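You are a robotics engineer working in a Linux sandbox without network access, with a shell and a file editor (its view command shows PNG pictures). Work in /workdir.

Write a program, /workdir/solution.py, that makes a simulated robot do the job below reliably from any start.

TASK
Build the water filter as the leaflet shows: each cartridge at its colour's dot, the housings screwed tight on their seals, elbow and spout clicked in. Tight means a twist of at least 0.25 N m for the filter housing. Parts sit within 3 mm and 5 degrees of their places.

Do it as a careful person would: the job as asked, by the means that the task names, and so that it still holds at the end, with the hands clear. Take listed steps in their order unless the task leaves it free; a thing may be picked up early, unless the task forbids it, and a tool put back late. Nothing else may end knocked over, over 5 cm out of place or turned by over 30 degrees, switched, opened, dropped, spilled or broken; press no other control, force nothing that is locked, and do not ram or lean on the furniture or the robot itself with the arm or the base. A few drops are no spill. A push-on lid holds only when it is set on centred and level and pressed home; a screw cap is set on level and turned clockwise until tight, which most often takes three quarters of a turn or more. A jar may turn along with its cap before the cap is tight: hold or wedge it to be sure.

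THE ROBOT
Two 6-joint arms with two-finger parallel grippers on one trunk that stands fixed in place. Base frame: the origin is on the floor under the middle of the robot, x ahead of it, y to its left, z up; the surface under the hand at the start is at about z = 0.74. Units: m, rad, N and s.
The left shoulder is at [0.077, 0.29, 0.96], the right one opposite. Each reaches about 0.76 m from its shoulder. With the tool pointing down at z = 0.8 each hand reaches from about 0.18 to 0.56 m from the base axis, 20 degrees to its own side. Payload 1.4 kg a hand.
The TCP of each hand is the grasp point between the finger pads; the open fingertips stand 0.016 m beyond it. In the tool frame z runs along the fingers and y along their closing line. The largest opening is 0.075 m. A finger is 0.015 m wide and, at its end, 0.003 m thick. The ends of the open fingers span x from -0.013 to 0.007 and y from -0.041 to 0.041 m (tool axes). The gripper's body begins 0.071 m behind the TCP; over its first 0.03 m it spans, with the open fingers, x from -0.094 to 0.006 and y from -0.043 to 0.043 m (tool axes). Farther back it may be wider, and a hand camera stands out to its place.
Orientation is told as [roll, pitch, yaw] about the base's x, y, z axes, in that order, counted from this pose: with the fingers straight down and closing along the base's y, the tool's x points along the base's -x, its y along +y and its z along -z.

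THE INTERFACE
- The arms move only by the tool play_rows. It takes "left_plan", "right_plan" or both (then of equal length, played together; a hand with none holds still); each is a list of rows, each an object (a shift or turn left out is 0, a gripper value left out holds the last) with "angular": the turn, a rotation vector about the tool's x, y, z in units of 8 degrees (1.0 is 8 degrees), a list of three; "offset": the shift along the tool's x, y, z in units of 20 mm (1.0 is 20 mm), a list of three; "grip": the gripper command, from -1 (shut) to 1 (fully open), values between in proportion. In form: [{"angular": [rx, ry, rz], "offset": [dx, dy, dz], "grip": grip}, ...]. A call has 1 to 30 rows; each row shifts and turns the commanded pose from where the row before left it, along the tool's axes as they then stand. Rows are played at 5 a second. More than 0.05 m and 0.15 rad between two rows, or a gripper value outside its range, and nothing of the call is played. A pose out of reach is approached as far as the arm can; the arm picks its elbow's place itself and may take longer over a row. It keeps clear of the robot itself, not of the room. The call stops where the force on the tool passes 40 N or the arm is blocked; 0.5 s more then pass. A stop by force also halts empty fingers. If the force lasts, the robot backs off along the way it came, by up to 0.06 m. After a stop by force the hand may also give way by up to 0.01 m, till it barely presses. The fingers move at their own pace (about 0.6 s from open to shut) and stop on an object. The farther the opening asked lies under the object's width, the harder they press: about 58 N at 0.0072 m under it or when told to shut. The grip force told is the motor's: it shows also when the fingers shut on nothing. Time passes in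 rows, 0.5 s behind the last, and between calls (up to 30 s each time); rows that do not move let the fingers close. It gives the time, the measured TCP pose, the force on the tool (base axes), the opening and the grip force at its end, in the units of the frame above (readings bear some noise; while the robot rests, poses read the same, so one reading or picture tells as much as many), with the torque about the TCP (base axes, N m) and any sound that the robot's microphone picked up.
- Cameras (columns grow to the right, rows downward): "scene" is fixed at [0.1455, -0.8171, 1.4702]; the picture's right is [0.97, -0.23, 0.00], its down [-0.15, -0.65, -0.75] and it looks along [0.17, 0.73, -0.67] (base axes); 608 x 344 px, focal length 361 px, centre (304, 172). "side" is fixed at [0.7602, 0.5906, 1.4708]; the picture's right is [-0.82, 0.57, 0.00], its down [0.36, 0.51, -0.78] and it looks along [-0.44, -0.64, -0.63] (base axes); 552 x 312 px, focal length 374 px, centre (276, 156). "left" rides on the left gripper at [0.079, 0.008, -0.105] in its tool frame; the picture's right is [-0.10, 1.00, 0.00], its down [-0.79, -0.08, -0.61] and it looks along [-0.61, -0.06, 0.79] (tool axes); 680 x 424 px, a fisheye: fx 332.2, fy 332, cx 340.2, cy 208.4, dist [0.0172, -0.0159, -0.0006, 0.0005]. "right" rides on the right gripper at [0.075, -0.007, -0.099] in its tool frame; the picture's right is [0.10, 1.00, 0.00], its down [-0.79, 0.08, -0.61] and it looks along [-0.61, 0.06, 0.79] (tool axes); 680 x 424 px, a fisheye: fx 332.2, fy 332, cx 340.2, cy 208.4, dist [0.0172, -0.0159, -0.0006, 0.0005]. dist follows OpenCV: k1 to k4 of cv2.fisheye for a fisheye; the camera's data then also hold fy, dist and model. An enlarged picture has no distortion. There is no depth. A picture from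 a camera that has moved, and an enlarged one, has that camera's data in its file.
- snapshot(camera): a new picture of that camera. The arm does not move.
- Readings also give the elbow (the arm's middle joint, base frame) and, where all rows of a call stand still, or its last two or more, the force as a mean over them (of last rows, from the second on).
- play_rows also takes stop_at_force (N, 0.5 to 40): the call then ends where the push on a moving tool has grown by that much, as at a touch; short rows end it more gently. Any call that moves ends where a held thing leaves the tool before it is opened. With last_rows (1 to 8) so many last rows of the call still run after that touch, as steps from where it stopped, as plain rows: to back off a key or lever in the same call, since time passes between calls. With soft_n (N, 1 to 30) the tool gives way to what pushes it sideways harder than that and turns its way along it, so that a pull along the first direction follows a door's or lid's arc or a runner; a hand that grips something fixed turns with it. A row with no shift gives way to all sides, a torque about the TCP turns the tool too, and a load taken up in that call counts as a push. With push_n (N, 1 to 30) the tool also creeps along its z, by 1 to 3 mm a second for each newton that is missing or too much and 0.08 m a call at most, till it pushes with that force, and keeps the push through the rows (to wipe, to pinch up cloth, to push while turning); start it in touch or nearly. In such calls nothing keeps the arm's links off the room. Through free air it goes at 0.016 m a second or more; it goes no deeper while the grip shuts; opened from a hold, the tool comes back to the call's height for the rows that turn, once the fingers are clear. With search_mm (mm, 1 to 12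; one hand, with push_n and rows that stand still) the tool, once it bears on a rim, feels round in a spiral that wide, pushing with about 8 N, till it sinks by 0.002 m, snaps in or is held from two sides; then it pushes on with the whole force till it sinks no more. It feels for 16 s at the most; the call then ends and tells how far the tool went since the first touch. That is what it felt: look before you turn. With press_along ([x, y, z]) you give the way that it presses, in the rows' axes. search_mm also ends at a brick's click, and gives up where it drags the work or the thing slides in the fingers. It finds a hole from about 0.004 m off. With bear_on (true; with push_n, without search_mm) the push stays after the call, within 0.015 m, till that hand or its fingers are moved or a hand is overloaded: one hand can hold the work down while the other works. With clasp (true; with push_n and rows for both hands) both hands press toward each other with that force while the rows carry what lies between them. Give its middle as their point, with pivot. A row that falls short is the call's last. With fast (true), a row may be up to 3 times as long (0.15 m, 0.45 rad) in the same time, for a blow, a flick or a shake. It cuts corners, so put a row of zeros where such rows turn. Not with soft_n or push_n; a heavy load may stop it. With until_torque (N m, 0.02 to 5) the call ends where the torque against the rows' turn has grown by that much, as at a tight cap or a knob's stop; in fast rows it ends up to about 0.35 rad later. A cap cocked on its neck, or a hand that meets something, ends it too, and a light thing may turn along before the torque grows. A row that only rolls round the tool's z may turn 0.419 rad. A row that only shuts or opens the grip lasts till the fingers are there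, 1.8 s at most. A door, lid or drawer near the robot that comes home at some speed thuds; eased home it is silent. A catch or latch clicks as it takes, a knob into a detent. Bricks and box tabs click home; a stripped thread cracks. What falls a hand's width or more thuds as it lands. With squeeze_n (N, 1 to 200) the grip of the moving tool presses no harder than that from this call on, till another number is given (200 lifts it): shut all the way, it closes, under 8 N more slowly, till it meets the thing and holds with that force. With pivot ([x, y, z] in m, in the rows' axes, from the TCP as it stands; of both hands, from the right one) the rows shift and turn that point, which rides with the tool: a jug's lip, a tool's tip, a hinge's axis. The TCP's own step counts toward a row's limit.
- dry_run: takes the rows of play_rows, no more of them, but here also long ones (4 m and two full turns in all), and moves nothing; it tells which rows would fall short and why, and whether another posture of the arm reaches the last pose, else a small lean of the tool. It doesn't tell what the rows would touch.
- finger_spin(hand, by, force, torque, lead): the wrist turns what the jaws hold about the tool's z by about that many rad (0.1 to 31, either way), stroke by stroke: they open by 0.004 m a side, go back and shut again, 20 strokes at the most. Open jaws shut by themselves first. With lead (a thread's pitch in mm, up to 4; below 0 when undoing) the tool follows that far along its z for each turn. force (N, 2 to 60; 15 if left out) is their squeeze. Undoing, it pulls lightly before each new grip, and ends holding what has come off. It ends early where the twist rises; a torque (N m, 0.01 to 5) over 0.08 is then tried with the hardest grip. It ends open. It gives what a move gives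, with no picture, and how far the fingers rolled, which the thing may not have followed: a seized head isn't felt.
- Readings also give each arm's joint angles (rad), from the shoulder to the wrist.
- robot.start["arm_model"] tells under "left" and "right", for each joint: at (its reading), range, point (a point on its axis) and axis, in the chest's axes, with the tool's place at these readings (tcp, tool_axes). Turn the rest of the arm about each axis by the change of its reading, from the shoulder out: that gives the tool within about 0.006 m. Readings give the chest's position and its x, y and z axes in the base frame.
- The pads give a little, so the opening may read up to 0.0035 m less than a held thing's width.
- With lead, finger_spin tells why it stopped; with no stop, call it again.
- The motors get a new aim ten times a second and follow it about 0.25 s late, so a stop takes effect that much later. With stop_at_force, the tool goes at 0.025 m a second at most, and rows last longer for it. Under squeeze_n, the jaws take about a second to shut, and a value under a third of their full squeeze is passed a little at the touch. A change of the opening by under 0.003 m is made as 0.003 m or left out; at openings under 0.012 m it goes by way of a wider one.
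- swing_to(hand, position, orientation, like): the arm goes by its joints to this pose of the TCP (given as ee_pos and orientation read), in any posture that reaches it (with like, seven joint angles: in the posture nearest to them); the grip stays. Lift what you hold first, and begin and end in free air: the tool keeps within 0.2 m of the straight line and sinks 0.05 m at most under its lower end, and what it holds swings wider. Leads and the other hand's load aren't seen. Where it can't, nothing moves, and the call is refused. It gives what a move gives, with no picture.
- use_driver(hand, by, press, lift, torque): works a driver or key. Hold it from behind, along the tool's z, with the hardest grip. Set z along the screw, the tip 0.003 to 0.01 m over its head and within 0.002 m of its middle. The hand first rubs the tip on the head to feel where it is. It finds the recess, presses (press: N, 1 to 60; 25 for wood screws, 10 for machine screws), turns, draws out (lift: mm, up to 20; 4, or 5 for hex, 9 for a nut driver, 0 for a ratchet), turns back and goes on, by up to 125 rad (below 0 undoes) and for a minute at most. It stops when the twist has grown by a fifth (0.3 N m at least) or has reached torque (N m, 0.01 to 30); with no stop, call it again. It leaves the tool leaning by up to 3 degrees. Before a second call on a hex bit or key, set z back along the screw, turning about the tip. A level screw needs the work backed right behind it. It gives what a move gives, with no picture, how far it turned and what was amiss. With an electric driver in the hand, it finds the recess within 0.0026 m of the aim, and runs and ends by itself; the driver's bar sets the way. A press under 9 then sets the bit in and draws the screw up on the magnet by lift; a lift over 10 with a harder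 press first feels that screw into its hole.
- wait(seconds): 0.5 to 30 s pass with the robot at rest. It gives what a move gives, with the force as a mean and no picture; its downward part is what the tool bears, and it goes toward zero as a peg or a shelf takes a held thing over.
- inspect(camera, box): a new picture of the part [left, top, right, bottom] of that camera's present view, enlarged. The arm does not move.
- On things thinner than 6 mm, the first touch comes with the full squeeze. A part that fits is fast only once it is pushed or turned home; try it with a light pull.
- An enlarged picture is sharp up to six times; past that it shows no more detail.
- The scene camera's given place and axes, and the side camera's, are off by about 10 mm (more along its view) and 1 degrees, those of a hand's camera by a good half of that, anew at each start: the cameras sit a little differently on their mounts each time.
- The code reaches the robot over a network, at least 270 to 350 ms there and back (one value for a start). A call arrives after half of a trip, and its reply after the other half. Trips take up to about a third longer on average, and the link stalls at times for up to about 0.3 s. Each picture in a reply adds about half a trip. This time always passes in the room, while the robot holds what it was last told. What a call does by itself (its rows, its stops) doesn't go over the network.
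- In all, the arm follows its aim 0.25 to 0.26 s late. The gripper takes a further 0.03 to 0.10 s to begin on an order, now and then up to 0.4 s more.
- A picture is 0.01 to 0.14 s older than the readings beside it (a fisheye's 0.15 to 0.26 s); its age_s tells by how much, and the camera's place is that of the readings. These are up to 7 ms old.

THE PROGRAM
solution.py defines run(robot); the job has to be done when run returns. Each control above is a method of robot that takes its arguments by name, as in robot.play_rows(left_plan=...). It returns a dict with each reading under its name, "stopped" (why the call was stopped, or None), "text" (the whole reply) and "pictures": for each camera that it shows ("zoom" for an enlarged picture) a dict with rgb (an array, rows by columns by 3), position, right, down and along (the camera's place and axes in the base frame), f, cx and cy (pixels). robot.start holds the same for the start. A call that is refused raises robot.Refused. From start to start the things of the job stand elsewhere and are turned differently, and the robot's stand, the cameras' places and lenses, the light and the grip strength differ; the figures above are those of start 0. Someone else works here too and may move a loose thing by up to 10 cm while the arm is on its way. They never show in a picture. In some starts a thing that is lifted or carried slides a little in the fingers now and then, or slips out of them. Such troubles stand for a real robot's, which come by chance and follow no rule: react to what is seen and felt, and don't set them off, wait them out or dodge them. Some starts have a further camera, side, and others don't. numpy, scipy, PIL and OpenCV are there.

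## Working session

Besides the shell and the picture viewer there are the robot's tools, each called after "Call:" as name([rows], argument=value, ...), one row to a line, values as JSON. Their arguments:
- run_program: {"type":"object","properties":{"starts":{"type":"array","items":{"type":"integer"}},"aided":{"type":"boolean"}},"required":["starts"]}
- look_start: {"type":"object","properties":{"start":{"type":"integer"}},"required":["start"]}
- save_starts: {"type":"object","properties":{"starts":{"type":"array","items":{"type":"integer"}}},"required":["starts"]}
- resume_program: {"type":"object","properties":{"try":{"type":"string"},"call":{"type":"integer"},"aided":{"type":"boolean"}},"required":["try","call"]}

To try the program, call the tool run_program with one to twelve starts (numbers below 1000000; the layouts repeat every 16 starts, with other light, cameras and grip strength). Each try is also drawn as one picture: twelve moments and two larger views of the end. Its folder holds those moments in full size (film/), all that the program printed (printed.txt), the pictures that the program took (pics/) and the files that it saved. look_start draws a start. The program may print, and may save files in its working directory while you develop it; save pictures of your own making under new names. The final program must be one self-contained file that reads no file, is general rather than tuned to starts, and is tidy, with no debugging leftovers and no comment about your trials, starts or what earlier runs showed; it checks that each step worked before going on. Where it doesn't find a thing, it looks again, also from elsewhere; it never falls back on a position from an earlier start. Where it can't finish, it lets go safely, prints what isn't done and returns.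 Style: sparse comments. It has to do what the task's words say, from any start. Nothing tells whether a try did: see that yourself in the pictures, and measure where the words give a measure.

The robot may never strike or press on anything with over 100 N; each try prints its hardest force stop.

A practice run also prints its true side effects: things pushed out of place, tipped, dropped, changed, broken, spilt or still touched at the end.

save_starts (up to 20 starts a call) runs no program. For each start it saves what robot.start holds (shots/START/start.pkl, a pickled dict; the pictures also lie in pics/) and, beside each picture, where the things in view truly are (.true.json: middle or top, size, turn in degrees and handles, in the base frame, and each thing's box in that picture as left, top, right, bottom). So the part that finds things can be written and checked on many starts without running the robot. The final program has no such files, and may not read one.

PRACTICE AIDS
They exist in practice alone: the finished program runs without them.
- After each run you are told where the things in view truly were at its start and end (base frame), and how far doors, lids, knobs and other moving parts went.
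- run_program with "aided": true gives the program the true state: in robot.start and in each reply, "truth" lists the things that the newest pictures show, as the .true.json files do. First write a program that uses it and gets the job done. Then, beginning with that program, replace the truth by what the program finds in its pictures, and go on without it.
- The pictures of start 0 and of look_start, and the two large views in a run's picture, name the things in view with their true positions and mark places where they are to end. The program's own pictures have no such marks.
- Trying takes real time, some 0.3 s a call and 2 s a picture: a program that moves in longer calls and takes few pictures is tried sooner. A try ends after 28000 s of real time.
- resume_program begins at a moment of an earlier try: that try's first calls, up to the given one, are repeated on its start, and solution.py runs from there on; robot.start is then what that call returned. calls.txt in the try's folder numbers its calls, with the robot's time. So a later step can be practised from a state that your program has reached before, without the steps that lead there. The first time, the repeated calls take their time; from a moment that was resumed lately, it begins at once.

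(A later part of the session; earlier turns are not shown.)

```bash
cd /workdir && cat src/h_job.py src/i_see.py
```

```text
# ---------------------------------------------------------------- looking and getting about

WORK_AREA = np.stack(grid(np.arange(0.18, 0.72, 0.04), np.arange(-0.62, 0.63, 0.04), [TABLE + 0.02]), 1)
UNSEEN = [box([0.15, -1, 0.7], [0.9, 1, 0.865]),
          Solid(shift([0.57, 0, TABLE]) @ spin(0.63, EY) @ shift([0.2, 0, 0.17]), [0.2, 0.6, 0.17])]


class Cell(Rig):
    """The robot among the things that it knows of."""

    def __init__(self, robot):
        super().__init__(robot)
        self.things, self.unseen = [], UNSEEN

    def solids(self, skip=()):
        known = [t for t in self.things if t.T is not None and t not in skip and all(a.held is not t for a in self.arms)]
        return self.unseen + [s.moved(t.T) for t in known for s in t.solids]

    def parked(self, arm):
        return arm.chain.ik(tool_down([0.27, 0.43 * arm.side, 1.06], 0.4 * arm.side, 0.3))

    def space(self, arm, skip=(), alone=False, berth=0.0, **shape):
        """alone: as it is once the other arm is parked; berth: more room for that arm."""
        other = self.other(arm)
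        places, radii = other.balls(self.parked(other) if alone else other.q)
        return Space(arm, self.solids(skip), (places, radii + berth), **shape)

    def go(self, arm, q, make_way=True):
        """Takes the arm through free air to these joint angles."""
        for berth in (0.0, 0.01, 0.02):
            way = self.find_way(arm, q, make_way, berth)
            legs = [np.linspace(a, b, int(joint_length(b - a) / 0.1) + 2)[1:] for a, b in zip(way[:-1], way[1:])]
            try:
                return self.follow(arm, np.vstack([np.vstack([leg, leg[-1]]) for leg in legs]))
            except Short as short:
                note(short)
        raise Short(f'the {arm.name} arm keeps falling short')

    def find_way(self, arm, q, make_way, berth):
        space, other = self.space(arm, berth=berth), self.other(arm)
        if np.isnan(q).any():
            raise Trouble(f'a pose is out of reach of the {arm.name} arm')
        if joint_length(q - arm.q) > 0.12:
            arm.trim = np.zeros(6)
        make_way = make_way and joint_length(other.q - self.parked(other)) > 0.03
        in_way = make_way and (berth or arm_gaps(*arm.balls(q), *space.other) < 0.02)
        way = None if in_way else space.route(arm.q, q, self.rng)
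        if way is None and make_way:
            self.park(other)
            return self.find_way(arm, q, False, berth)
        for room in (0.008, 0.004):
            way = space.route(arm.q, q, self.rng, room) if way is None else way
        if way is None:
            raise Trouble(f'no free way for the {arm.name} arm')
        return way

    def park(self, arm):
        if joint_length(arm.q - self.parked(arm)) > 0.03:
            self.go(arm, self.parked(arm), make_way=False)

    def park_both(self):
        for arm in self.arms:
            self.go(arm, self.parked(arm))

    def viewpoints(self, space, targets, near, far, low=0.15, count=250):
        """Joint angles of free poses whose camera looks at one of the targets, and the cameras' poses."""
        arm, rng, n = space.arm, self.rng, 30 * count
        targets = np.atleast_2d(targets)
        up, azimuth = rng.uniform(low, 1, n), rng.uniform(-np.pi, np.pi, n)
        back = np.stack([np.sqrt(1 - up ** 2) * np.cos(azimuth), np.sqrt(1 - up ** 2) * np.sin(azimuth), up], 1)
        eye = targets[rng.integers(len(targets), size=n)] + back * rng.uniform(near, far, (n, 1))
        cameras = frame(-back, rng.normal(size=(n, 3)), eye) @ spin(-0.22, EX)
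        q = arm.chain.ik(cameras @ inv(arm.mount))
        keep = np.flatnonzero((arm.chain.margin(q) > 0.06) & (np.abs(q[:, 0]) < 1.4))[:2 * count]
        keep = keep[space.clearance(q[keep]) > 0.025][:count]
        return q[keep], cameras[keep]

    def scan(self, cells, count, near=0.28, far=0.4):
        """Pictures that show these places, each from several sides."""
        options, shown = [], []
        for arm in self.arms:
            if arm.held:
                continue
            q, cameras = self.viewpoints(self.space(arm, alone=True), cells, near, far, low=0.6)
            block_gripper(arm.lens, inv(arm.mount), OPEN)
            p = apply(inv(cameras), cells)
            depth = lengths(p)
            ray = unit(cameras[:, None, :3, 3] - cells)
            worth = arm.lens.clear(arm.lens.pixel(p), depth) * np.minimum(1, near / depth) ** 2 * ray[..., 2]
            sides = np.maximum(0, 0.35 + ray[..., :2] @ np.array([[1, -1, 0, 0], [0, 0, 1, -1]]))
            options += [(arm, each) for each in q]
            shown.append(worth[..., None] * sides)
        shown, total, chosen = np.concatenate(shown), 0, []
        for _ in range(min(count, len(options))):
            both = total + shown
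            best = (np.sqrt(both).sum((1, 2)) + 2 * np.sqrt(both.sum(2)).sum(1)).argmax()
            total, shown[best] = both[best], 0
            chosen.append(options[best])
        return self.visit(chosen)

    def visit(self, stops, at=None, size=0.1):
        """A picture from each of these (arm, joint angles) that can be got to."""
        views = []
        for arm in self.arms:
            own = [q for a, q in stops if a is arm]
            while own:
                q = own.pop(int(np.argmin([joint_length(q - arm.q) for q in own])))
                try:
                    self.go(arm, q)
                except Trouble:
                    continue
                views.append(self.look(arm, at, size))
        return views

    def calibrate(self, views):
        """Finds the base, and learns from its pictures where the hands and their cameras truly are."""
        for arm in self.arms:
            own = [v for v in views if v.arm is arm]
            fit_mount(arm, own[:6])
        base, sightings = None, {}
        for attempt in range(4):
            for view in views:
                view.T = camera_pose(view)
            if base is None:
                base = find_base(views)
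            if base is None:
                views += self.scan(WORK_AREA[np.abs(WORK_AREA[:, 1]) < 0.3], 4)
                continue
            base = self.learn(views, sightings, base)
            wanted = [(arm, q) for arm in self.arms for q in self.new_postures(arm, base, sightings)]
            if not wanted:
                break
            views += self.visit(wanted)
            base = self.learn(views, sightings, base)
        if base is None:
            raise Trouble('the base was not found')
        for view in views:
            view.T = camera_pose(view)
        return base

    def learn(self, views, sightings, base):
        for doubt in (1.0, 0.5):
            for view in views:
                view.T = camera_pose(view)
                if view not in sightings and shown_points(view, base, base_outline) > 70:
                    X, fit = sight_base(view, base, doubt)
                    if fit.share > 0.65 and fit.count > 70:
                        sightings[view] = view, X, fit.info
            base = calibrate(self.arms, list(sightings.values()), base)
        return base

    def new_postures(self, arm, base, sightings):
        """Looks at the base from postures unlike those that it was seen from."""
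        known = [view.reading for view in sightings if view.arm is arm]
        if len(known) >= 8:
            return []
        q, _ = self.viewpoints(self.space(arm, alone=True), apply(base, SEATS + EZ * 0.03), 0.2, 0.32, low=0.5)
        chosen = []
        for _ in range(min(9 - len(known), len(q))):
            apart = lengths((q[:, None] - np.array(known + chosen + [arm.q])) * [1, 1, 1, 1, 1, 0.5])
            chosen.append(q[apart.min(1).argmax()])
        return chosen


# ---------------------------------------------------------------- keeping track of the things

SLIDES = [np.array([x, 0, z, 0, turn, 0]) for turn in (0, -0.18, 0.18)
          for x, z in [(0, 0), *(0.008 * np.array([np.cos(a), np.sin(a)]) for a in np.arange(6) * np.pi / 3)]]


class Watch(Cell):
    """Knows where the things of the job are."""

    def __init__(self, robot):
        super().__init__(robot)
        self.base, self.leaflet, self.rest = Base('base'), Leaflet('leaflet'), Rest('wooden rest')
        self.seals = [Seal('seal') for _ in SEATS]
        self.cartridges = [Cartridge('cartridge') for _ in SEATS]
        self.housings = [Housing('housing') for _ in SEATS]
        self.elbow, self.spout = Elbow('elbow'), Spout('spout')
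        self.things = [self.base, self.leaflet, *self.cartridges, *self.seals, self.elbow, *self.housings,
                       self.spout, self.rest]
        self.dots = None

    def missing(self):
        return [t for t in self.things if t.T is None]

    def survey(self):
        views = self.scan(WORK_AREA, 16)
        self.base.T = self.calibrate(views)
        views = self.search(views)
        dots = apply(self.base.T, SEATS * [1, 0, 0] + [0, DOT_Y, PLATE[2]])
        self.dots = colour_names([colour_at(views, dot + ball_ring(0, 0.004, 0, 5)[:, :3]) for dot in dots])
        shades = [colour_at(views, apply(c.T, ball_ring(0.085, 0.0135, 0, 8)[:, :3])) for c in self.cartridges]
        for cartridge, shade in zip(self.cartridges, colour_names(shades)):
            cartridge.name, cartridge.shade = f'{shade} cartridge', shade

    def search(self, views):
        """Looks in these pictures, and then in more, till every thing is found; gives them all."""
        chart = Chart(views)
        for more in (10, 10, 10, 0):
            for kind in dict.fromkeys(type(t) for t in self.missing()):
                self.seek(chart, [t for t in self.missing() if type(t) is kind])
                self.unseen = UNSEEN if self.leaflet.T is None else UNSEEN[:1]
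            if not self.missing():
                self.unseen = []
                return chart.views
            note('missing', [t.name for t in self.missing()])
            chart.add(self.scan(WORK_AREA, more))
        raise Trouble('not found: ' + ', '.join(t.name for t in self.missing()))

    def seek(self, chart, wanted):
        kind = wanted[0]
        others = lambda: [t for t in self.things if t.T is not None and not self.holder(t)
                          and {type(t), type(kind)} != {Seal, Rest}]
        free = ~footprint(others(), 0.008) & (chart.X[:, None] > 0.16) & (np.abs(chart.Y) < 0.66)
        if kind is self.leaflet:
            free &= chart.X[:, None] > self.base.T[0, 3]
        doubtful = []

        def accept(T):
            thing = wanted.pop(0)
            thing.T = T
            free[footprint([thing], 0.012)] = False

        for score, guess in islice(chart.guesses(kind, free), 8 + 5 * len(wanted)):
            share, T = locate(kind, chart.views, guess)
            if share > kind.sure and not self.overlaps(kind, T, others()):
                accept(T)
            else:
                doubtful.append((score * share, share, T))
            if not wanted:
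                return
        for _, share, T in sorted(doubtful, key=lambda d: -d[0])[:2 + len(wanted)]:
            if wanted and share > 0.3 and not self.overlaps(kind, T, others()):
                share, T = locate(kind, self.close_looks(kind, T, 2), T) if isinstance(kind, Part) else (1, T)
                if share > kind.sure - 0.15:
                    accept(T)

    def overlaps(self, thing, T, others):
        inner = [(T @ solid.T)[:3, 3] for solid in thing.solids] + [apply(T, thing.middle)]
        return any(solid.moved(t.T).distance(np.array(inner)).min() < -0.001 for t in others for solid in t.solids)

    def holder(self, thing):
        return next((arm for arm in self.arms if arm.held is thing), None)

    def in_sight(self, arm, cameras, points, skip=()):
        """For each camera pose, the share of the points that nothing hides."""
        eyes = cameras[:, :3, 3]
        block_gripper(arm.lens, inv(arm.mount), arm.width)
        p = apply(inv(cameras), points)
        shown = arm.lens.clear(arm.lens.pixel(p), lengths(p))
        arm.lens.blocked[:] = 9
        rays = points[:, None] + unit(eyes[:, None] - points)[:, :, None] * np.arange(0.012, 0.17, 0.012)[:, None]
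        other = self.other(arm)
        places, radii = other.balls(other.q, load=np.zeros((0, 4)))
        rays = rays.reshape(-1, *rays.shape[2:])
        zero = np.zeros(rays.shape[1])
        known = [solid for solid in self.solids(skip) if solid not in self.unseen]
        free = np.minimum(solid_gaps(rays, zero, known), ball_gaps(rays, zero, places, radii + 0.002)) > 0
        return (shown & free.reshape(shown.shape)).mean(1)

    def good_view(self, arm, points, skip, unlike=(), near=0.17, far=0.36, low=0.3, alone=False):
        """The worth and joint angles of a look at these points, from a side unlike those given."""
        middle = points.mean(0)
        q, cameras = self.viewpoints(self.space(arm, alone=alone, berth=0.02), middle, near, far, low, 200)
        if not len(q):
            return 0.0, None
        way = cameras[:, :3, 3] - middle
        worth = self.in_sight(arm, cameras, points, skip) ** 2 * (near / lengths(way)) ** 0.5
        for side in unlike:
            worth *= lengths(np.cross(unit(way), unit(side))) ** 2
        worth *= 1 - 0.15 * np.minimum(joint_length(q - arm.q), 1)
        return worth.max(), q[worth.argmax()]

    def close_looks(self, thing, T, count):
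        """Enlarged pictures of what lies at T, from several sides."""
        points, views = apply(T, thing.balls[::len(thing.balls) // 6 + 1, :3]), []
        for _ in range(count):
            unlike = [view.T[:3, 3] - points.mean(0) for view in views]
            options = [(*self.good_view(arm, points, [thing], unlike, low=0.6, alone=True), arm)
                       for arm in self.arms if not arm.held]
            worth, q, arm = max(options, key=lambda option: option[0])
            if worth > 0:
                views += self.visit([(arm, q)], apply(T, thing.middle), thing.reach + 0.025)
        return views

    def look_over(self, lost):
        """Looks round where a thing was last known to be, and finds it and whatever else has moved there again."""
        last = apply(lost.T, lost.middle)
        distance = lengths((WORK_AREA - last)[:, :2])
        self.park_both()
        self.unseen = UNSEEN[:1]
        views = self.scan(WORK_AREA[distance < distance.min() + 0.2], 8)
        if lost is self.base:
            found = find_base(views)
            self.move_base(self.base.T if found is None else found)
        for thing in self.things[2:]:
            if thing.T is None or self.holder(thing) or thing.mounted and thing is not lost:
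                continue
            if thing is lost or sum(shown_points(view, thing.T, thing.outline) > 20 for view in views) > 2:
                share, T = locate(thing, views, thing.T, 0.003)
                note('look over', thing.name, round(share, 2), twist(inv(thing.T) @ T) * 1e3)
                if share < thing.sure - 0.1:
                    thing.T, thing.mounted = None, False
                elif not thing.mounted:
                    thing.T = T
        self.search(views)

    def move_base(self, T):
        for thing in self.things:
            if thing.mounted:
                thing.T = T @ inv(self.base.T) @ thing.T
        self.base.T = T

    def near(self, point, but=None):
        return [t for t in self.things if t not in (self.base, but) and t.T is not None and norm(t.T[:3, 3] - point) < 0.3]

    def camera_errors(self, views, at, doubt=1.0):
        """A fit without terms: x[:6] is free for a part, x[6:9] moves the base, and six more each picture's camera."""
        base = np.array([0.0015, 0.0015, 0.005]) * doubt
        fit = Fit([], np.r_[[1e-6] * 6, base, np.tile([0.0012] * 3 + [0.004] * 3, len(views))])
        fit.error = lambda x, k: shift(at) @ nudge(x[6 * k + 9:6 * k + 15]) @ shift(-at)
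        fit.views, fit.base = views, self.base.T
        return fit

    def register(self, views, at, doubt=1.0):
        """Such a fit of the base in these pictures."""
        fit, outline = self.camera_errors(views, at, doubt), behind(self.base.outline, self.base.T, self.near(at))
        fit.terms = [(view, outline, lambda x, k=k, view=view: inv(fit.error(x, k) @ view.T) @ fit.base @ flat_move(x[6:9]))
                     for k, view in enumerate(views)]
        if doubt > 1:
            fit.search(20).search(10)
        return fit.search(5).refine((3, 2))

    def adopt(self, fit):
        """Takes over what such a fit says of the base and of the arms."""
        self.move_base(fit.base @ flat_move(fit.x[6:9]))
        for k, view in enumerate(fit.views):
            view.T = fit.error(fit.x, k) @ view.T
        for arm, k in {view.arm: k for k, view in enumerate(fit.views)}.items():
            arm.trim = arm.trim + np.nan_to_num(arm.chain.ik(fit.error(fit.x, k) @ arm.T) - arm.q)

    def sight_base(self, views, at):
        """Such a fit, tried more widely where the base is not where it was."""
        fit = self.register(views, at)
        if fit.share < 0.55:
            wide = self.register(views, at, 6)
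            fit = wide if wide.share > fit.share + 0.05 else fit
        note('base', round(fit.share, 2), fit.count, fit.x[6:] * 1e3)
        if fit.share < 0.4:
            drawfit(fit, 'lostbase')
            raise Lost(self.base)
        return fit

    def gauge(self, arm, views, at=None):
        """Finds how a part sits in the hand, whose own picture is the first; with at, also against the base there.

        Gives the share of the part's outline that was seen.
        """
        part, tool = arm.held, arm.T
        part.T = tool @ inv(arm.grasp)
        known = self.camera_errors(views, tool[:3, 3]) if at is None else self.sight_base(views, at)
        spread = np.array([0.002, 0.0008, 0.002, 0.015, 0.04, 0.015])
        if not part.round:
            spread[3:] = np.maximum(spread[3:], 0.05 * np.abs(arm.grasp[2, :3]))
        outline = behind(part.outline, part.T, self.near(part.T[:3, 3], part) + [self.base])

        def laid(grasp, others):
            held = lambda x: known.error(x, 0) @ tool @ nudge(x[:6]) @ inv(grasp)
            terms = [(view, outline, lambda x, k=k, view=view: inv(known.error(x, k) @ view.T) @ held(x))
                     for k, view in enumerate(views)]
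            fit = Fit(terms + others, np.r_[spread, known.spread[6:]], known.x).search(8).search(4).refine((3, 2))
            fit.terms, fit.grasp = terms, grasp @ inv(nudge(fit.x[:6]))
            return fit.refine([0])

        fit = laid(arm.grasp, known.terms)
        if fit.share < 0.6 or fit.count < 20:
            note('gauge first', round(fit.share, 2), fit.count)
            tried = [laid(arm.grasp @ nudge(slide), []) for slide in SLIDES]
            wide = laid(max(tried, key=lambda each: each.worth).grasp, known.terms)
            fit = wide if wide.worth > 1.1 * fit.worth else fit
        note('gauge', part.name, round(fit.share, 2), fit.count, twist(inv(fit.grasp) @ arm.grasp) * 1e3, fit.x[6:15] * 1e3)
        drawfit(fit, 'gauge')
        share = fit.share * min(1, fit.count / 30)
        if share > 0.3:
            known.x, arm.grasp = fit.x, fit.grasp
        self.adopt(known)
        part.T = arm.T @ inv(arm.grasp)
        return share

    def on_base(self, part, views, seat):
        """The share of a part's outline that these registered pictures show, and its pose."""
        def laid(T, reach):
            outline = behind(part.outline, T, self.near(T[:3, 3], part) + [self.base], 0.0003)
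            fit = Fit([(view, outline, lambda x, view=view: inv(view.T) @ T @ nudge(x)) for view in views], part.give)
            fit.search(reach).refine((3, 2, 2))
            return fit, T @ nudge(fit.x)

        fits = [laid(laid(T, 8)[1], 4) for T in part.standings(views, seat)]
        fit, T = max(fits, key=lambda each: each[0].worth)
        note('on base', part.name, [round(f.share, 2) for f, _ in fits], fit.count, twist(inv(self.base.T) @ T) * 1e3)
        drawfit(fit, 'onbase')
        return fit.share, T
```

```bash
cd /workdir && cat src/j_plan.py src/k_hands.py
```

```text
# ---------------------------------------------------------------- choosing holds

NOTCH = np.radians(10)
TURNS = spin(NOTCH * np.arange(36))
NO_LOAD = np.zeros((0, 4))


def opening(part, width):
    return np.minimum(width + part.play, OPEN)


class Planner(Watch):
    """Chooses how to take a part so that it can be put in its place, if need be by way of the other hand.

    failures: how often the present step has gone wrong; that makes for other and narrower ways.
    """
    failures = 0

    def stances(self, arm, part, at, holds, rise, slack=0.0, push=0.0):
        """For each hold of a part at this pose: its least cost, and the part's pose (turned, if round) for it."""
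        poses, slack = at @ TURNS if part.round else at[None], max(slack, 0.0007 * (self.failures - 1))
        tools = (poses[:, None] @ holds.poses).reshape(-1, 4, 4)
        width, cost = (np.tile(each, len(poses)) for each in (holds.width, holds.cost))
        cost = cost + 0.15 * self.failures * self.rng.random(len(cost))
        steps = [tools, backed(tools), raised(tools, rise), backed(tools, BACK / 2), raised(tools, rise / 2)]
        q = np.array([arm.chain.ik(T) for T in steps])
        margin = arm.chain.margin(q).min(0)
        cost = np.where(margin > 0.09 - 20 * slack, cost + 0.6 * np.exp(-np.maximum(margin, 0) / 0.12), np.inf)
        other = self.other(arm)
        parked, solids = other.balls(self.parked(other), load=NO_LOAD), self.solids([part])
        for each in np.unique(width):
            for k, (own, span) in enumerate([(1, 1), (1, 1), (0, 0), (1, 1), (0, 0)]):
                some = np.flatnonzero((width == each) & np.isfinite(cost))
                space = Space(arm, solids + [solid.moved(at) for solid in part.solids] * own, parked,
                              opening(part, each) if span else each, NO_LOAD)
                room = space.clearance(q[k, some])
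                cost[some] += np.where(room > part.room - slack, 0.1 * np.exp(-np.maximum(room, 0) / 0.003), np.inf)
        some = np.isfinite(cost)
        cost[some] += push / arm.strength(q[0, some], at[:3, 3])
        cost = cost.reshape(len(poses), -1)
        return cost.min(0), poses[cost.argmin(0)]

    def picks(self, part):
        return {arm: self.stances(arm, part, part.T, part.holds, 0.03) for arm in self.arms}

    def ends(self, part, seat):
        """For each hand, the cost of each hold in putting a part in this seat."""
        at, holds = self.base.T @ raised(seat, part.hover), part.holds.moved(part.lean)
        return {arm: self.stances(arm, part, at, holds, part.rise, push=part.push)[0] for arm in self.arms}

    def choose(self, parts, seats):
        """Which of these like parts is to go to the first of the seats."""
        picks, ends = [self.picks(part) for part in parts], [self.ends(parts[0], seat) for seat in seats]
        least = lambda pick, end: min(min((pick[arm][0] + end[arm]).min(), pick[arm][0].min() + 3) for arm in self.arms)
        cost = np.minimum([[least(pick, end) for end in ends] for pick in picks], [99] + [6] * len(seats[1:]))
        note('choose', cost.round(1).tolist())
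        orders = permutations(range(len(parts)), len(seats))
        return parts[min(orders, key=lambda order: cost[order, range(len(seats))].sum())[0]]

    def meetings(self, giver, part, gives, takes, rounds=3):
        """Hand-overs found by trying: rows of (cost, giver's hold, giver's tool pose, taker's hold, its turn)."""
        taker, rng, found = self.other(giver), self.rng, []
        solids = self.solids([part])
        tools = pose(Rotation.random(9000, random_state=rng).as_matrix(),
                     rng.uniform([0.28, -0.14, 0.9], [0.52, 0.14, 1.12], (9000, 3)))
        q = giver.chain.ik(tools)
        keep = giver.chain.margin(q) > 0.15
        tools, q = tools[keep], q[keep]
        keep = Space(giver, solids, None, OPEN, NO_LOAD).clearance(q) > 0.015
        tools, q = tools[keep], q[keep]
        chance = lambda holds: unit(np.exp(-(holds.cost - holds.cost.min()) / 0.6) ** 0.5) ** 2
        if not np.isfinite(gives.cost.min() + takes.cost.min()):
            return found
        for _ in range(rounds):
            n = 15000
            i, j, k = rng.choice(len(gives.cost), n, p=chance(gives)), rng.choice(len(takes.cost), n, p=chance(takes)), rng.integers(len(q), size=n)
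            turns = TURNS[rng.integers(len(TURNS), size=n) * part.round]
            places = tools[k] @ inv(gives.poses[i])
            taken = places @ turns @ takes.poses[j]
            steps = np.array([q[k], giver.chain.ik(backed(tools[k])), *(taker.chain.ik(backed(taken, d)) for d in (0, BACK, BACK / 3))])
            margin = np.minimum(giver.chain.margin(steps[:2]).min(0), taker.chain.margin(steps[2:]).min(0))
            cost = gives.cost[i] + takes.cost[j] + 0.6 * np.exp(-np.maximum(margin, 0) / 0.12)
            live = np.flatnonzero(margin > 0.08)[:1500]
            shut = np.array([gives.width[i], takes.width[j]])[..., None]
            widths = shut, opening(part, shut)
            for a, b, giver_open, taker_open in ((0, 2, 0, 0), (0, 2, 0, 1), (0, 2, 1, 0), (1, 2, 1, 0), (0, 3, 0, 1), (0, 4, 0, 1)):
                one = giver.balls(steps[a, live], widths[giver_open][0, live], NO_LOAD)
                two = taker.balls(steps[b, live], widths[taker_open][1, live], NO_LOAD)
                load = apply(places[live], part.balls[:, :3]), part.balls[:, 3]
                opened = [ball_gaps(*load, *hand) + 0.002 for hand in [one] * giver_open + [two] * taker_open]
                room = np.min([arm_gaps(*one, *two), solid_gaps(*load, TRUNK + solids) - 0.02,
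                               solid_gaps(two[0][:, 4:], two[1][4:], TRUNK + solids) - 0.01, *opened], 0)
                cost[live] += 0.2 * np.exp(-np.maximum(room, 0) / 0.004)
                live = live[room > 0.003]
            found += [(cost[m], i[m], tools[k[m]], j[m], turns[m]) for m in live]
        return sorted(found, key=lambda meeting: meeting[0])

    def by_way_of(self, giver, part, takes):
        """For each hold of the giver: the cost of handing over to one of these holds, and of what follows."""
        cost = np.full(len(part.holds.cost), np.inf)
        for total, i, *_ in self.meetings(giver, part, part.holds, part.holds.costing(takes), 6):
            cost[i] = min(cost[i], total + 1.0)
        return cost

    def best_pick(self, part, ends):
        """The hand, grasp and width with which to take a part; ends: the cost of each hold at its seat."""
        picks = self.picks(part)
        options = [(cost, arm, k) for arm in self.arms for k, cost in enumerate(picks[arm][0] + ends[arm])]
        for passes in (1, 2):
            if min(option[0] for option in options) < 0.8 + 1.2 * passes:
                break
            for arm in self.arms:
                if np.isfinite(picks[arm][0].min()):
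                    onward = ends[self.other(arm)] if passes == 1 else self.by_way_of(self.other(arm), part, ends[arm])
                    found = self.meetings(arm, part, part.holds.costing(picks[arm][0]), part.holds.costing(onward))
                    options += [(cost + 1.0, arm, k) for cost, k, *_ in found[:1]]
        cost, arm, k = min(options, key=lambda option: option[0])
        if not np.isfinite(cost):
            raise Trouble(f'no way was found to take the {part.name}')
        part.T = picks[arm][1][k]
        return arm, part.holds.poses[k], part.holds.width[k]

    def best_meeting(self, giver, part, hold, ends):
        """For the next hand-over: the giver's tool pose, and the taker's turn round the part, grasp and width."""
        taker = self.other(giver)
        found = self.meetings(giver, part, hold, part.holds.costing(ends[taker]), 5)
        found = found or self.meetings(giver, part, hold, part.holds.costing(self.by_way_of(taker, part, ends[giver])), 5)
        if not found:
            raise Trouble(f'no way was found to pass the {part.name} to the other hand')
        _, _, tool, k, turn = found[0]
        return tool, turn, part.holds.poses[k], part.holds.width[k]

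    def best_rest(self, arm):
        """A pose in which the held part can be let go on a free piece of the table, or just over it."""
        part, rng, n = arm.held, self.rng, 6000
        spots = rng.uniform([0.25, -0.5, 0], [0.55, 0.5, 0], (n, 3))
        rests = np.array([rest for rest, _ in part.rests])[rng.integers(len(part.rests), size=n)]
        poses = shift(spots) @ spin(rng.uniform(0, 2 * np.pi, n)) @ rests @ spin(rng.uniform(0, 2 * np.pi, n) * part.round)
        places, solids = apply(poses, part.balls[:, :3]), TRUNK + self.solids()
        room = np.min([solid.distance(places).min(1) for solid in solids], 0)
        poses = poses[np.argsort(-np.minimum(room, 0.08))[:(room > 0.04).sum()]]
        space = self.space(arm, alone=True, width=opening(part, arm.span), load=NO_LOAD)
        for height in (0.001, 0.01, 0.03, 0.06):
            tools = raised(poses, height) @ arm.grasp
            free = np.min([space.clearance_at(T) for T in (tools, backed(tools), raised(tools, 0.04))], 0) > 0.001
            if free.any():
                return raised(poses[free.argmax()], height)
        raise Trouble(f'no place was found to set the {part.name} down')

    def best_push(self, part):
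        """The hand, grasp and width with which a part that stands in its port can be pushed hardest."""
        costs = [self.stances(arm, part, part.T, part.holds, 0.0, 0.001, 80)[0] for arm in self.arms]
        side, k = np.unravel_index(np.argmin(costs), np.shape(costs))
        if not np.isfinite(costs[side][k]):
            raise Trouble(f'no way was found to push the {part.name}')
        return self.arms[side], part.holds.poses[k], part.holds.width[k]

    def best_stroke(self, part):
        """The hand, hold and turns (falling) of a long stroke that screws an upright part in, and its easiest turn."""
        options, tools = [], (shift(part.T[:3, 3]) @ TURNS)[:, None] @ part.holds.poses
        for arm in self.arms:
            space, q = self.space(arm, alone=True, width=OPEN), arm.chain.ik(tools)
            drag = np.nan_to_num(np.abs(np.roll(q, 1, 0) - q) @ FRICTION / NOTCH, nan=9)
            free = arm.chain.margin(q) > 0.08
            free[free] = space.clearance(q[free]) > 0.004
            free &= np.roll(free, 1, 0) & (drag < 1.0)
            runs = np.cumprod([np.roll(free, k, 0) for k in range(18)], 0)
            worth = (runs * [1 - 0.6 * np.roll(drag, k, 0) for k in range(18)]).sum(0) * (1 - 0.5 * part.holds.cost)
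            worth[free] *= space.clearance_at(backed(tools[free])) > 0.004
            first, k = np.unravel_index(worth.argmax(), worth.shape)
            notches = first - np.arange(runs[:, first, k].sum() + 1)
            if worth[first, k] > 0:
                easiest = notches[drag[notches[:max(len(notches) - 2, 1)], k].argmin()]
                options.append((worth[first, k], arm, part.holds.poses[k], NOTCH * notches, NOTCH * easiest))
        if not options:
            raise Trouble(f'no way was found to turn the {part.name}')
        return max(options, key=lambda option: option[0])[1:]


# ---------------------------------------------------------------- taking, passing and setting down

def single(grasp, width):
    return Holds(np.r_[grasp.ravel(), width, 0])


class Hands(Planner):
    """Moves the parts."""

    def bring(self, part):
        """Takes a part and passes it on till it is held so that it can go to its seat.

        Gives the hand, and the pose on the base at which the part is to be let go.
        """
        ends, at = self.ends(part, part.seat), self.base.T @ raised(part.seat, part.hover)
        if not self.holder(part):
            self.pick(part, *self.best_pick(part, ends))
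        for _ in range(4):
            arm = self.holder(part)
            hold = single(arm.grasp, arm.span)
            cost, poses = self.stances(arm, part, at, hold.moved(part.lean), part.rise, slack=0.003)
            if np.isfinite(cost[0]):
                return arm, inv(self.base.T) @ poses[0]
            self.hand_over(arm, part, *self.best_meeting(arm, part, hold, ends))
        raise Trouble(f'no good hold of the {part.name} was reached')

    def pick(self, part, arm, grasp, width):
        self.grip(arm, opening(part, width))
        self.go(arm, arm.chain.ik(backed(part.T @ grasp)))
        view = self.look(arm, apply(part.T, part.middle), part.reach + 0.02)
        share, T = locate(part, [view], part.T, 0.003)
        note('pick', part.name, arm.name, round(share, 2), (apply(T, part.middle) - apply(part.T, part.middle)) * 1e3)
        if share < part.sure - 0.15:
            raise Lost(part)
        part.T = T
        self.seize(arm, part, grasp, width)
        self.line(arm, raised(arm.T, 0.03))
        self.check_hold(arm)

    def seize(self, arm, part, grasp, width):
        tool = part.T @ grasp
        way = tool[:3, 2]
        self.line(arm, backed(tool, 0.028))
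        self.settle(arm, backed(tool, 0.028), way, 0.0015, tries=2)
        self.line(arm, tool, 0.007)
        self.settle(arm, tool, way, tries=3)
        off = twist(inv(tool) @ arm.T)
        self.grip(arm, 0, part.squeeze)
        note('seize', off * 1e3, arm.width, width)
        if not -0.005 < arm.width - width < 0.003:
            self.let_go(arm, opening(part, width))
            raise Lost(part)
        arm.held, arm.span, arm.grasp = part, width, grasp @ nudge(off * [1, 0, 1, 0, 1, 0])

    def check_hold(self, arm):
        self.gauge(arm, [self.look_at_held(arm)])

    def look_at_held(self, arm):
        """A picture by this hand of the part that it, or else the other hand, holds."""
        holder = arm if arm.held else self.other(arm)
        return self.look(arm, apply(holder.T @ inv(holder.grasp), holder.held.middle), holder.held.reach + 0.02)

    def ease(self, arm):
        """Ends a push."""
        if np.any(arm.torque):
            arm.sense = np.zeros(6)
            self.follow(arm, arm.q, False)

    def let_go(self, arm, width):
        self.ease(arm)
        tool, arm.held = arm.T, None
        self.grip(arm, width)
        for distance in (BACK, BACK / 2):
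            if arm.chain.margin(arm.chain.ik(backed(tool, distance))) > 0.02:
                return self.line(arm, backed(tool, distance), 0.01)

    def put_down(self, arm):
        part, T = arm.held, self.best_rest(arm)
        self.go(arm, arm.chain.ik(raised(T, 0.04) @ arm.grasp))
        self.line(arm, T @ arm.grasp, 0.005, free=False)
        part.T = T
        self.let_go(arm, opening(part, arm.span))

    def hand_over(self, giver, part, tool, turn, grasp, width):
        taker = self.other(giver)
        note('hand over', part.name, giver.name)
        self.park(taker)
        self.go(giver, giver.chain.ik(tool))
        self.check_hold(giver)
        self.grip(taker, opening(part, width))
        self.go(taker, taker.chain.ik(backed(part.T @ turn @ grasp)), make_way=False)
        if self.gauge(giver, [self.look_at_held(giver), self.look_at_held(taker)]) < 0.3:
            raise Trouble(f'the {part.name} is not seen in the fingers')
        self.seize(taker, part, turn @ grasp, width)
        taker.grasp = inv(turn) @ taker.grasp
        self.let_go(giver, opening(part, giver.span))
        self.check_hold(taker)

    def take_aim(self, arm, part):
        """Corrects the pose of a mounted part by what this hand's camera shows."""
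        view = self.look(arm, apply(part.T, part.middle), part.reach + 0.02)
        middle = shift(apply(part.T, part.middle))
        before, after = inv(view.T) @ middle, inv(middle) @ part.T
        outline = behind(part.outline, part.T, self.near(part.T[:3, 3], part))
        fit = Fit([(view, outline, lambda x: before @ nudge(x) @ after)], [0.0015] * 3 + [0.012] * 3)
        fit.search(10).search(5).refine((3, 2, 2))
        note('aim', round(fit.share, 2), fit.count, fit.x * 1e3)
        drawfit(fit, 'aim')
        if fit.share > 0.4:
            part.T = middle @ nudge(fit.x) @ after

    def both_look(self, arm, places, radius, skip, size=0.07):
        """Enlarged pictures round these places from two sides; the other hand takes those that this one can't."""
        other, at = self.other(arm), np.mean(places, 0)
        points = np.vstack([place + ball_ring(0, radius, 0, 6)[:, :3] for place in places])
        sees = self.in_sight(arm, (arm.T @ arm.mount)[None], points, skip)[0] > 0.4
        views = [self.look(arm, at, size)] if sees else [self.look_at_held(arm)] if arm.held else []
        for _ in range(2 - sees):
            unlike = [view.T[:3, 3] - at for view in views if sees or view.arm is other]
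            worth, q = self.good_view(other, points, skip, unlike)
            if worth > 0.05:
                self.go(other, q, make_way=False)
                views.append(self.look(other, at, size))
        return views

    def line_up(self, arm, seat, *heights):
        """Brings the held part down over its seat (on the base), and looks at both at each of these heights."""
        part, goal = arm.held, lambda height: raised(self.base.T @ seat @ arm.grasp, height)
        self.go(arm, arm.chain.ik(goal(part.rise)))
        for height in heights:
            for _ in range(3):
                self.line(arm, goal(height))
                places = (self.base.T @ seat)[:3, 3] + np.outer([0.012, height + 0.005], EZ)
                views = self.both_look(arm, places, part.foot, [part], 0.065 + 0.35 * height)
                if self.gauge(arm, views, places.mean(0)) < 0.3:
                    raise Trouble(f'the {part.name} is not seen in the fingers')
                distance, angle = gap(part.T, raised(self.base.T @ seat, height))
                if distance < 0.006 and angle < 0.06:
                    break
            if height != heights[-1]:
                self.line(arm, goal(height))

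    def lower(self, arm, seat, height, force, left):
        """Lines the held part's lower end up at this height over its seat, and lets it sink till little is left."""
        tool, end = self.base.T @ seat @ arm.grasp, inv(arm.grasp)[:3, 3]
        self.settle(arm, raised(tool, height), -EZ, 0.0009, end)
        height = self.sink(arm, tool, end, force)
        note('left', round(height * 1e3, 1))
        if height > left:
            raise Trouble(f'the {arm.held.name} did not go down on its seat')

    def measure(self, arm, part):
        """How a mounted part truly stands to its seat, as pictures from two sides show it."""
        places = apply(self.base.T @ part.seat, [EZ * 0.008, part.middle])
        views = self.both_look(arm, places, part.foot, [part], part.reach + 0.035)
        self.adopt(self.sight_base(views, places.mean(0)))
        seat = self.base.T @ part.seat
        share, T = self.on_base(part, views, seat)
        if share < 0.35:
            raise Lost(part)
        return inv(seat) @ T

    def bear(self, arm, tools, point, force, way=-EZ, **options):
        """Goes through these poses of the tool, pushing a point of it down as hard as given."""
        q = arm.chain.ik(tools)
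        torque = np.array([force * way @ arm.chain.jacobian(each, at)[:3] for each, at in zip(q, apply(tools, point))])
        torque[0] = (torque[0] + arm.torque) / 2
        return self.follow(arm, q, False, torque, **options)

    def sink(self, arm, tool, point, most=4.0, step=0.005):
        """Lowers a point of the tool to where this pose has it, pushing where it is held up; gives the height left."""
        force, goal = 0.0, apply(tool, point)
        height = lambda: apply(arm.T, point)[2] - goal[2]
        for _ in range(60):
            before = height()
            self.bear(arm, blend(arm.T, raised(tool, max(before - step, min(before, 0) - 0.002)), [0.5, 1]), point, force)
            note('sink', force, (apply(arm.T, point) - goal) * 1e3, arm.force)
            if before - height() > 0.001 and height() > -0.006:
                force = 0.0 if height() > 0.004 else force
            elif force >= most:
                break
            else:
                force = min(force + 2.5, most)
        return height()
```

```bash
cd /workdir && cat src/l_job.py
```

```text
# ---------------------------------------------------------------- the job

THREAD_TURN, TWIST, SCREWED_DOWN = 4 * np.pi, 0.6, 0.034
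TIP_CORNERS = np.stack(grid([0.006, -0.005], [-0.002, 0.002], [0.0154]), 1)


def leaning_tools():
    """Orientations of a hand that points about downward."""
    azimuth, lean, roll = (np.radians(a) for a in grid(range(0, 360, 30), range(5, 56, 10), range(0, 360, 15)))
    return pose(rot(lean[:, None] * turned(EX, EZ, azimuth))) @ spin(roll) @ pose(DOWN)


class Job(Hands):
    """Builds the filter. Seats are poses in the base's frame."""

    def build(self):
        self.persist(self.survey)
        places = SEATS[[1, 0, 2]]
        self.fit_alike(self.seals, shift(places + EZ * PLATE[2]), self.fit_seal)
        for place, dot in zip(places, np.take(self.dots, [1, 0, 2])):
            cartridge = next(each for each in self.cartridges if each.shade == dot)
            cartridge.seat = shift(place + EZ * BOSS_TOP)
            self.persist(self.fit_cartridge, cartridge)
        self.fit_alike(self.housings, shift(places + EZ * SCREWED_DOWN), self.fit_housing)
        for part in (self.elbow, self.spout):
            self.persist(self.plug_in, part)

    def fit_alike(self, parts, seats, step):
        for left in range(sum(not part.done for part in parts), 0, -1):
            part = self.choose([each for each in parts if not each.done], seats[-left:])
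            part.seat = seats[-left]
            self.persist(step, part)

    def persist(self, step, *parts):
        """Does a step, going on from where things stand each time that it goes wrong."""
        trouble = None
        for self.failures in range(7):
            try:
                if trouble:
                    self.recover(trouble)
                step(*parts)
                break
            except (Trouble, ValueError) as error:
                trouble = error
                note('TROUBLE', step.__name__, repr(error), '' if isinstance(error, Trouble) else traceback.format_exc())
        else:
            raise trouble
        self.failures = 0
        for part in parts:
            part.done = True
            note('DONE', part.name, true_of(self, part.name.split()[0]))
        save(self)

    def recover(self, trouble):
        self.get_clear()
        for arm in self.arms:
            if arm.held and self.failures % 3 == 0:
                part = arm.held
                self.put_down(arm)
                trouble = Lost(part)
        if isinstance(trouble, Lost) and not self.holder(trouble.thing):
            self.call('wait', seconds=3)
            self.look_over(trouble.thing)
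        elif self.unseen and self.base.T is not None:
            self.search(self.scan(WORK_AREA, 10))

    def get_clear(self):
        """Ends any push, and takes the hands out of narrow places."""
        for arm in self.arms:
            with suppress(Trouble):
                self.ease(arm)
                if arm.held:
                    part = arm.held
                    off = (inv(self.base.T @ raised(part.seat, part.hover)) @ arm.T @ inv(arm.grasp))[:3, 3]
                    if norm(off[:2]) < 0.03 and off[2] < part.rise:
                        self.line(arm, raised(arm.T, part.rise - off[2]), 0.008)
                elif Space(arm, self.solids()[len(self.unseen):]).clearance(arm.q, -0.5)[0] < 0.01:
                    self.let_go(arm, min(arm.width + 0.015, OPEN))

    def stand_back(self):
        self.get_clear()
        for arm in self.arms:
            with suppress(Trouble):
                if arm.held:
                    self.put_down(arm)
                self.go(arm, self.parked(arm))

    def fit_seal(self, seal):
        arm = self.nearest_arm(seal) if seal.mounted else self.loop_seal(seal)
        for _ in range(7):
            ring = apply(self.measure(arm, seal), ball_ring(seal.HIGH, seal.HELD[0], 0, 72)[:, :3])
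            out, height = lengths(ring[:, :2]), ring[:, 2]
            far, top = out.argmax(), height.argmax()
            if out[far] > 0.045:
                raise Lost(seal)
            if out[far] > 0.0295 and height[top] > 0.014:
                low, start = max(height[far] - 0.006, 0.0005), out[far] + 0.009
                stroke = [(start, low + 0.005), (start, low), (out[far], low), (seal.OUTER, low)]
                arm = self.poke(seal, ring[far], stroke, arm)
            elif height[top] > seal.HIGH + 0.002:
                r, z = min(out[top], 0.0265), height[top]
                stroke = [(r, max(z, 0.016) + 0.005), (r, z), (r, z - 0.003), (0.0265, min(z - 0.006, 0.016)), (0.0265, 0.01)]
                arm = self.poke(seal, ring[top], np.maximum(stroke, [0, 0.0075]), arm)
            else:
                return
        raise Trouble('a seal does not lie flat')

    def nearest_arm(self, part):
        return min(self.arms, key=lambda arm: gap(arm.T, part.T)[0])

    def loop_seal(self, seal):
        """Loops the ring's far side over the boss, draws it up to the wall and drops it."""
        arm, over = self.bring(seal)
        self.line_up(arm, over @ seal.lean, 0.014)

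        def tool(out, height):
            """The held side this far from the boss's axis, and this high."""
            return self.base.T @ over @ shift([out, 0, height - over[2, 3]] - seal.HELD) @ seal.lean @ arm.grasp

        self.line(arm, tool(0.022, 0.067))
        self.settle(arm, tool(0.022, 0.0635), -EZ, 0.0008)
        for step in ((0.022, 0.0515), (0.0262, 0.0505)):
            self.line(arm, tool(*step), 0.003, free=False)
            note('lasso', (apply(inv(self.base.T @ over) @ arm.T @ inv(arm.grasp), seal.HELD) + EZ * over[2, 3]) * 1e3)
        arm.held, seal.mounted, seal.T = None, True, self.base.T @ seal.seat
        self.grip(arm, arm.width + 0.006)
        self.line(arm, raised(arm.T, 0.035), 0.008)
        return arm

    def poke(self, seal, toward, stroke, first):
        """Draws a fingertip along a stroke (radii and heights) on one side of a seal's boss; gives the hand used."""
        spot = lambda out, height: apply(self.base.T @ seal.seat, out * unit(toward * [1, 1, 0]) + height * EZ)
        turns = leaning_tools()
        corners = TIP_CORNERS[apply(turns, TIP_CORNERS)[..., 2].argmin(1)]
        above = [stroke[0][0], 0.05]
        tools = np.array([shift(spot(*each)) @ turns @ shift(-corners) for each in (stroke[1], stroke[-1], above)])
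        options = []
        for arm in self.arms:
            q = arm.chain.ik(tools)
            margin = arm.chain.margin(q).min(0)
            room, rub = (np.min([self.space(arm, skip, alone=True, width=0.0).clearance(each) for each in q[:2]], 0)
                         for skip in ([seal, self.base], [seal]))
            cost = 0.6 * np.exp(-np.maximum(margin, 0) / 0.12) - 300 * np.minimum(rub, 0.001) + 0.5 * joint_length(q[2] - arm.q)
            cost = np.where((margin > 0.06) & (room > 0.005), cost + 0.2 * (arm is not first), np.inf)
            options.append((cost.min(), arm, cost.argmin()))
        cost, arm, k = min(options, key=lambda option: option[0])
        note('poke', arm.name, round(cost, 2), np.round(np.array(stroke) * 1e3).tolist(), turns[k][:3, 2])
        if not np.isfinite(cost):
            raise Trouble('no way was found to press the seal down')
        goal = lambda out, height: shift(spot(out, height)) @ turns[k] @ shift(-corners[k])
        self.grip(arm, 0.0, 10)
        self.go(arm, arm.chain.ik(goal(*above)))
        self.line(arm, goal(above[0], 0.036))
        self.adopt(self.sight_base([self.look(arm, spot(*stroke[-1]), 0.07)], spot(*stroke[-1])))
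        self.settle(arm, goal(*stroke[0]), -EZ, 0.0008, corners[k])
        self.follow(arm, arm.chain.ik(np.array([goal(*each) for each in stroke[1:]])), False)
        note('poked', (apply(arm.T, corners[k]) - spot(*stroke[-1])) * 1e3)
        self.line(arm, goal(max(above[0], stroke[-1][0]), above[1]))
        return arm

    def fit_cartridge(self, cartridge):
        arm = self.nearest_arm(cartridge) if cartridge.mounted else self.set_on(cartridge, [0.022], 0.018, 3)
        if self.measure(arm, cartridge)[2, 3] > 0.004:
            raise Trouble(f'the {cartridge.name} is not down on its peg')

    def fit_housing(self, housing):
        if not housing.mounted:
            self.set_on(housing, [housing.rise, 0.016], 0.011, 5)
            housing.wound = 0.0
        if self.measure(self.screw(housing), housing)[2, 3] > 0.0015:
            raise Trouble('a housing is not screwed down')
        housing.T = self.base.T @ housing.seat

    def set_on(self, part, looks, height, force):
        """Stands a part on its seat; looks: the heights at which it is lined up on the way down."""
        arm, seat = self.bring(part)
        self.line_up(arm, seat, *looks)
        self.lower(arm, seat, height, force, 0.0035)
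        part.mounted, part.T = True, self.base.T @ seat
        self.let_go(arm, opening(part, arm.span))
        return arm

    def screw(self, housing):
        """Turns a housing clockwise, stroke by stroke, till it is tight."""
        arm, hold, turns, easiest = self.best_stroke(housing)
        note('stroke', arm.name, hold[:3, 2], np.degrees(turns[[0, -1]]), np.degrees(easiest))
        self.grip(arm, OPEN)
        self.go(self.other(arm), self.parked(self.other(arm)))
        seat = housing.T
        self.go(arm, arm.chain.ik(backed(shift(seat[:3, 3]) @ spin(turns[0]) @ hold)))
        self.take_aim(arm, housing)
        axis, housing.T = shift(np.r_[apply(housing.T, 0.05 * EZ)[:2], seat[2, 3]]), seat
        self.line(arm, axis @ spin(turns[0]) @ hold)
        turn, stiff, drags = turns[0], False, [0.1, 0.1]
        for _ in range(40):
            self.grip(arm, 0, 45)
            if abs(arm.width - 2 * housing.RADIUS) > 0.004:
                raise Lost(housing)
            before = arm.T
            if stiff and self.tighten(arm, axis, np.median(drags)):
                self.let_go(arm, OPEN)
                return arm
            stiff = not stiff and self.stroke(arm, axis, turn - turns[-1], THREAD_TURN - housing.wound, drags)
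            turned_by = wrap(angle_about(EZ, arm.T[:3, 1], before[:3, 1]) - 1.5) + 1.5
            housing.wound += turned_by
            note('turned', round(np.degrees(housing.wound)), stiff, np.round(drags[-3:], 2), arm.moment)
            self.ease(arm)
            self.grip(arm, OPEN)
            if housing.wound > 2 * THREAD_TURN:
                break
            reached, turn = turn - turned_by, easiest if stiff else turns[0]
            back = np.linspace(reached, turn, int(abs(turn - reached) / 0.12) + 2)
            self.follow(arm, arm.chain.ik(axis @ spin(back) @ hold))
        raise Trouble('a housing does not get tight')

    def stroke(self, arm, axis, most, slack, drags):
        """Turns the hand clockwise about an axis, slowly once the slack is used up; tells whether it got stiff.

        drags: the torques met so far, which this adds to.
        """
        grasp, done = inv(axis) @ arm.T, 0.0
        while done < most - 0.05:
            steps = np.arange(1, 8) * (0.1 if done < slack - 0.9 else 0.04)
            steps = done + steps * min(1, (most - done) / steps[-1])
            try:
                self.bear(arm, axis @ spin(-steps) @ grasp, inv(grasp)[:3, 3], 4, until_torque=0.4)
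            except Stopped:
                return True
            done, torque = steps[-1], self.twisting(arm, axis)[0]
            if torque > np.median(drags) + 0.35:
                return True
            drags.append(torque)
        return False

    def twisting(self, arm, axis):
        """The clockwise torque that the joints give beyond their friction, and their rates in that turn."""
        rate = (arm.chain.ik(axis @ spin(-0.01) @ inv(axis) @ arm.T) - arm.q) / 0.01
        return rate @ (STIFFNESS * (arm.aim - arm.reading) - arm.torque) - np.abs(rate) @ FRICTION, rate

    def tighten(self, arm, axis, drag):
        """Twists with a set torque beyond the drag of free turning; tells whether the housing stood up to it."""
        for _ in range(4):
            rate = self.twisting(arm, axis)[1]
            lead = rate * (TWIST + drag) / (rate ** 2 @ STIFFNESS)
            self.follow(arm, arm.q + lead * np.array([[0.5], [1], [1], [1]]), False)
            note('tighten', self.twisting(arm, axis)[0], drag, arm.moment + np.cross(arm.T[:3, 3] - axis[:3, 3], arm.force))
            if self.twisting(arm, axis)[0] > 0.7 * TWIST + drag:
                return True
        return False

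    def plug_in(self, part):
        if part.mounted:
            arm, grasp, width = self.best_push(part)
            self.grip(arm, opening(part, width))
            self.go(arm, arm.chain.ik(backed(part.T @ grasp)))
            self.take_aim(arm, part)
            self.seize(arm, part, grasp, width)
            self.grip(arm, 0)
        else:
            arm, seat = self.bring(part)
            self.grip(arm, 0)
            self.line_up(arm, seat, 0.026)
            self.heard = ''
            self.lower(arm, seat, 0.022, 2.5, 0.006)
        arm.held, part.mounted, part.T = None, True, self.base.T @ part.seat
        with suppress(Stopped, Short):
            self.snap(arm, part.T)
        self.let_go(arm, opening(part, arm.span))
        off = self.measure(arm, part)
        part.T = self.base.T @ part.seat @ off
        if 'snap' not in self.heard:
            raise Trouble(f'the {part.name} did not snap in')

    def snap(self, arm, seat):
        """Pushes a held stem down its hole ever harder, and then rocks it, till it is heard to snap in.

        Where the arm is too weak for a straight push, it pushes a little aslant.
        """
        stem = apply(inv(arm.grasp), EZ * 0.01)
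        slant, azimuth = grid([0, 0.1, 0.2, 0.3], np.radians(range(0, 360, 30)))
        ways = slant[:, None] * turned(EX, EZ, azimuth) - EZ
        strength = arm.strength(arm.q, seat[:3, 3], ways[:, None])
        most = min(strength.max(), 34)
        note('strength', strength[0], most)
        for force in [*np.arange(6, most, 2), most, most, most]:
            if 'snap' in self.heard:
                return
            way = ways[np.argmin(np.where(strength >= force, slant - 0.001 * strength, np.inf))]
            place = shift(apply(arm.T, stem) - seat[:3, 3] - 0.011 * EZ) @ seat
            rocks = [spin(0.035 * side, axis) for side in (1, -1) for axis in (EX, EY)] * int(force == most)
            self.bear(arm, place @ np.array([np.eye(4), *rocks, np.eye(4)]) @ arm.grasp, stem, force, way)
            note('snap', round(force, 1), way, twist(inv(seat) @ arm.T @ inv(arm.grasp)) * 1e3, arm.force)
```

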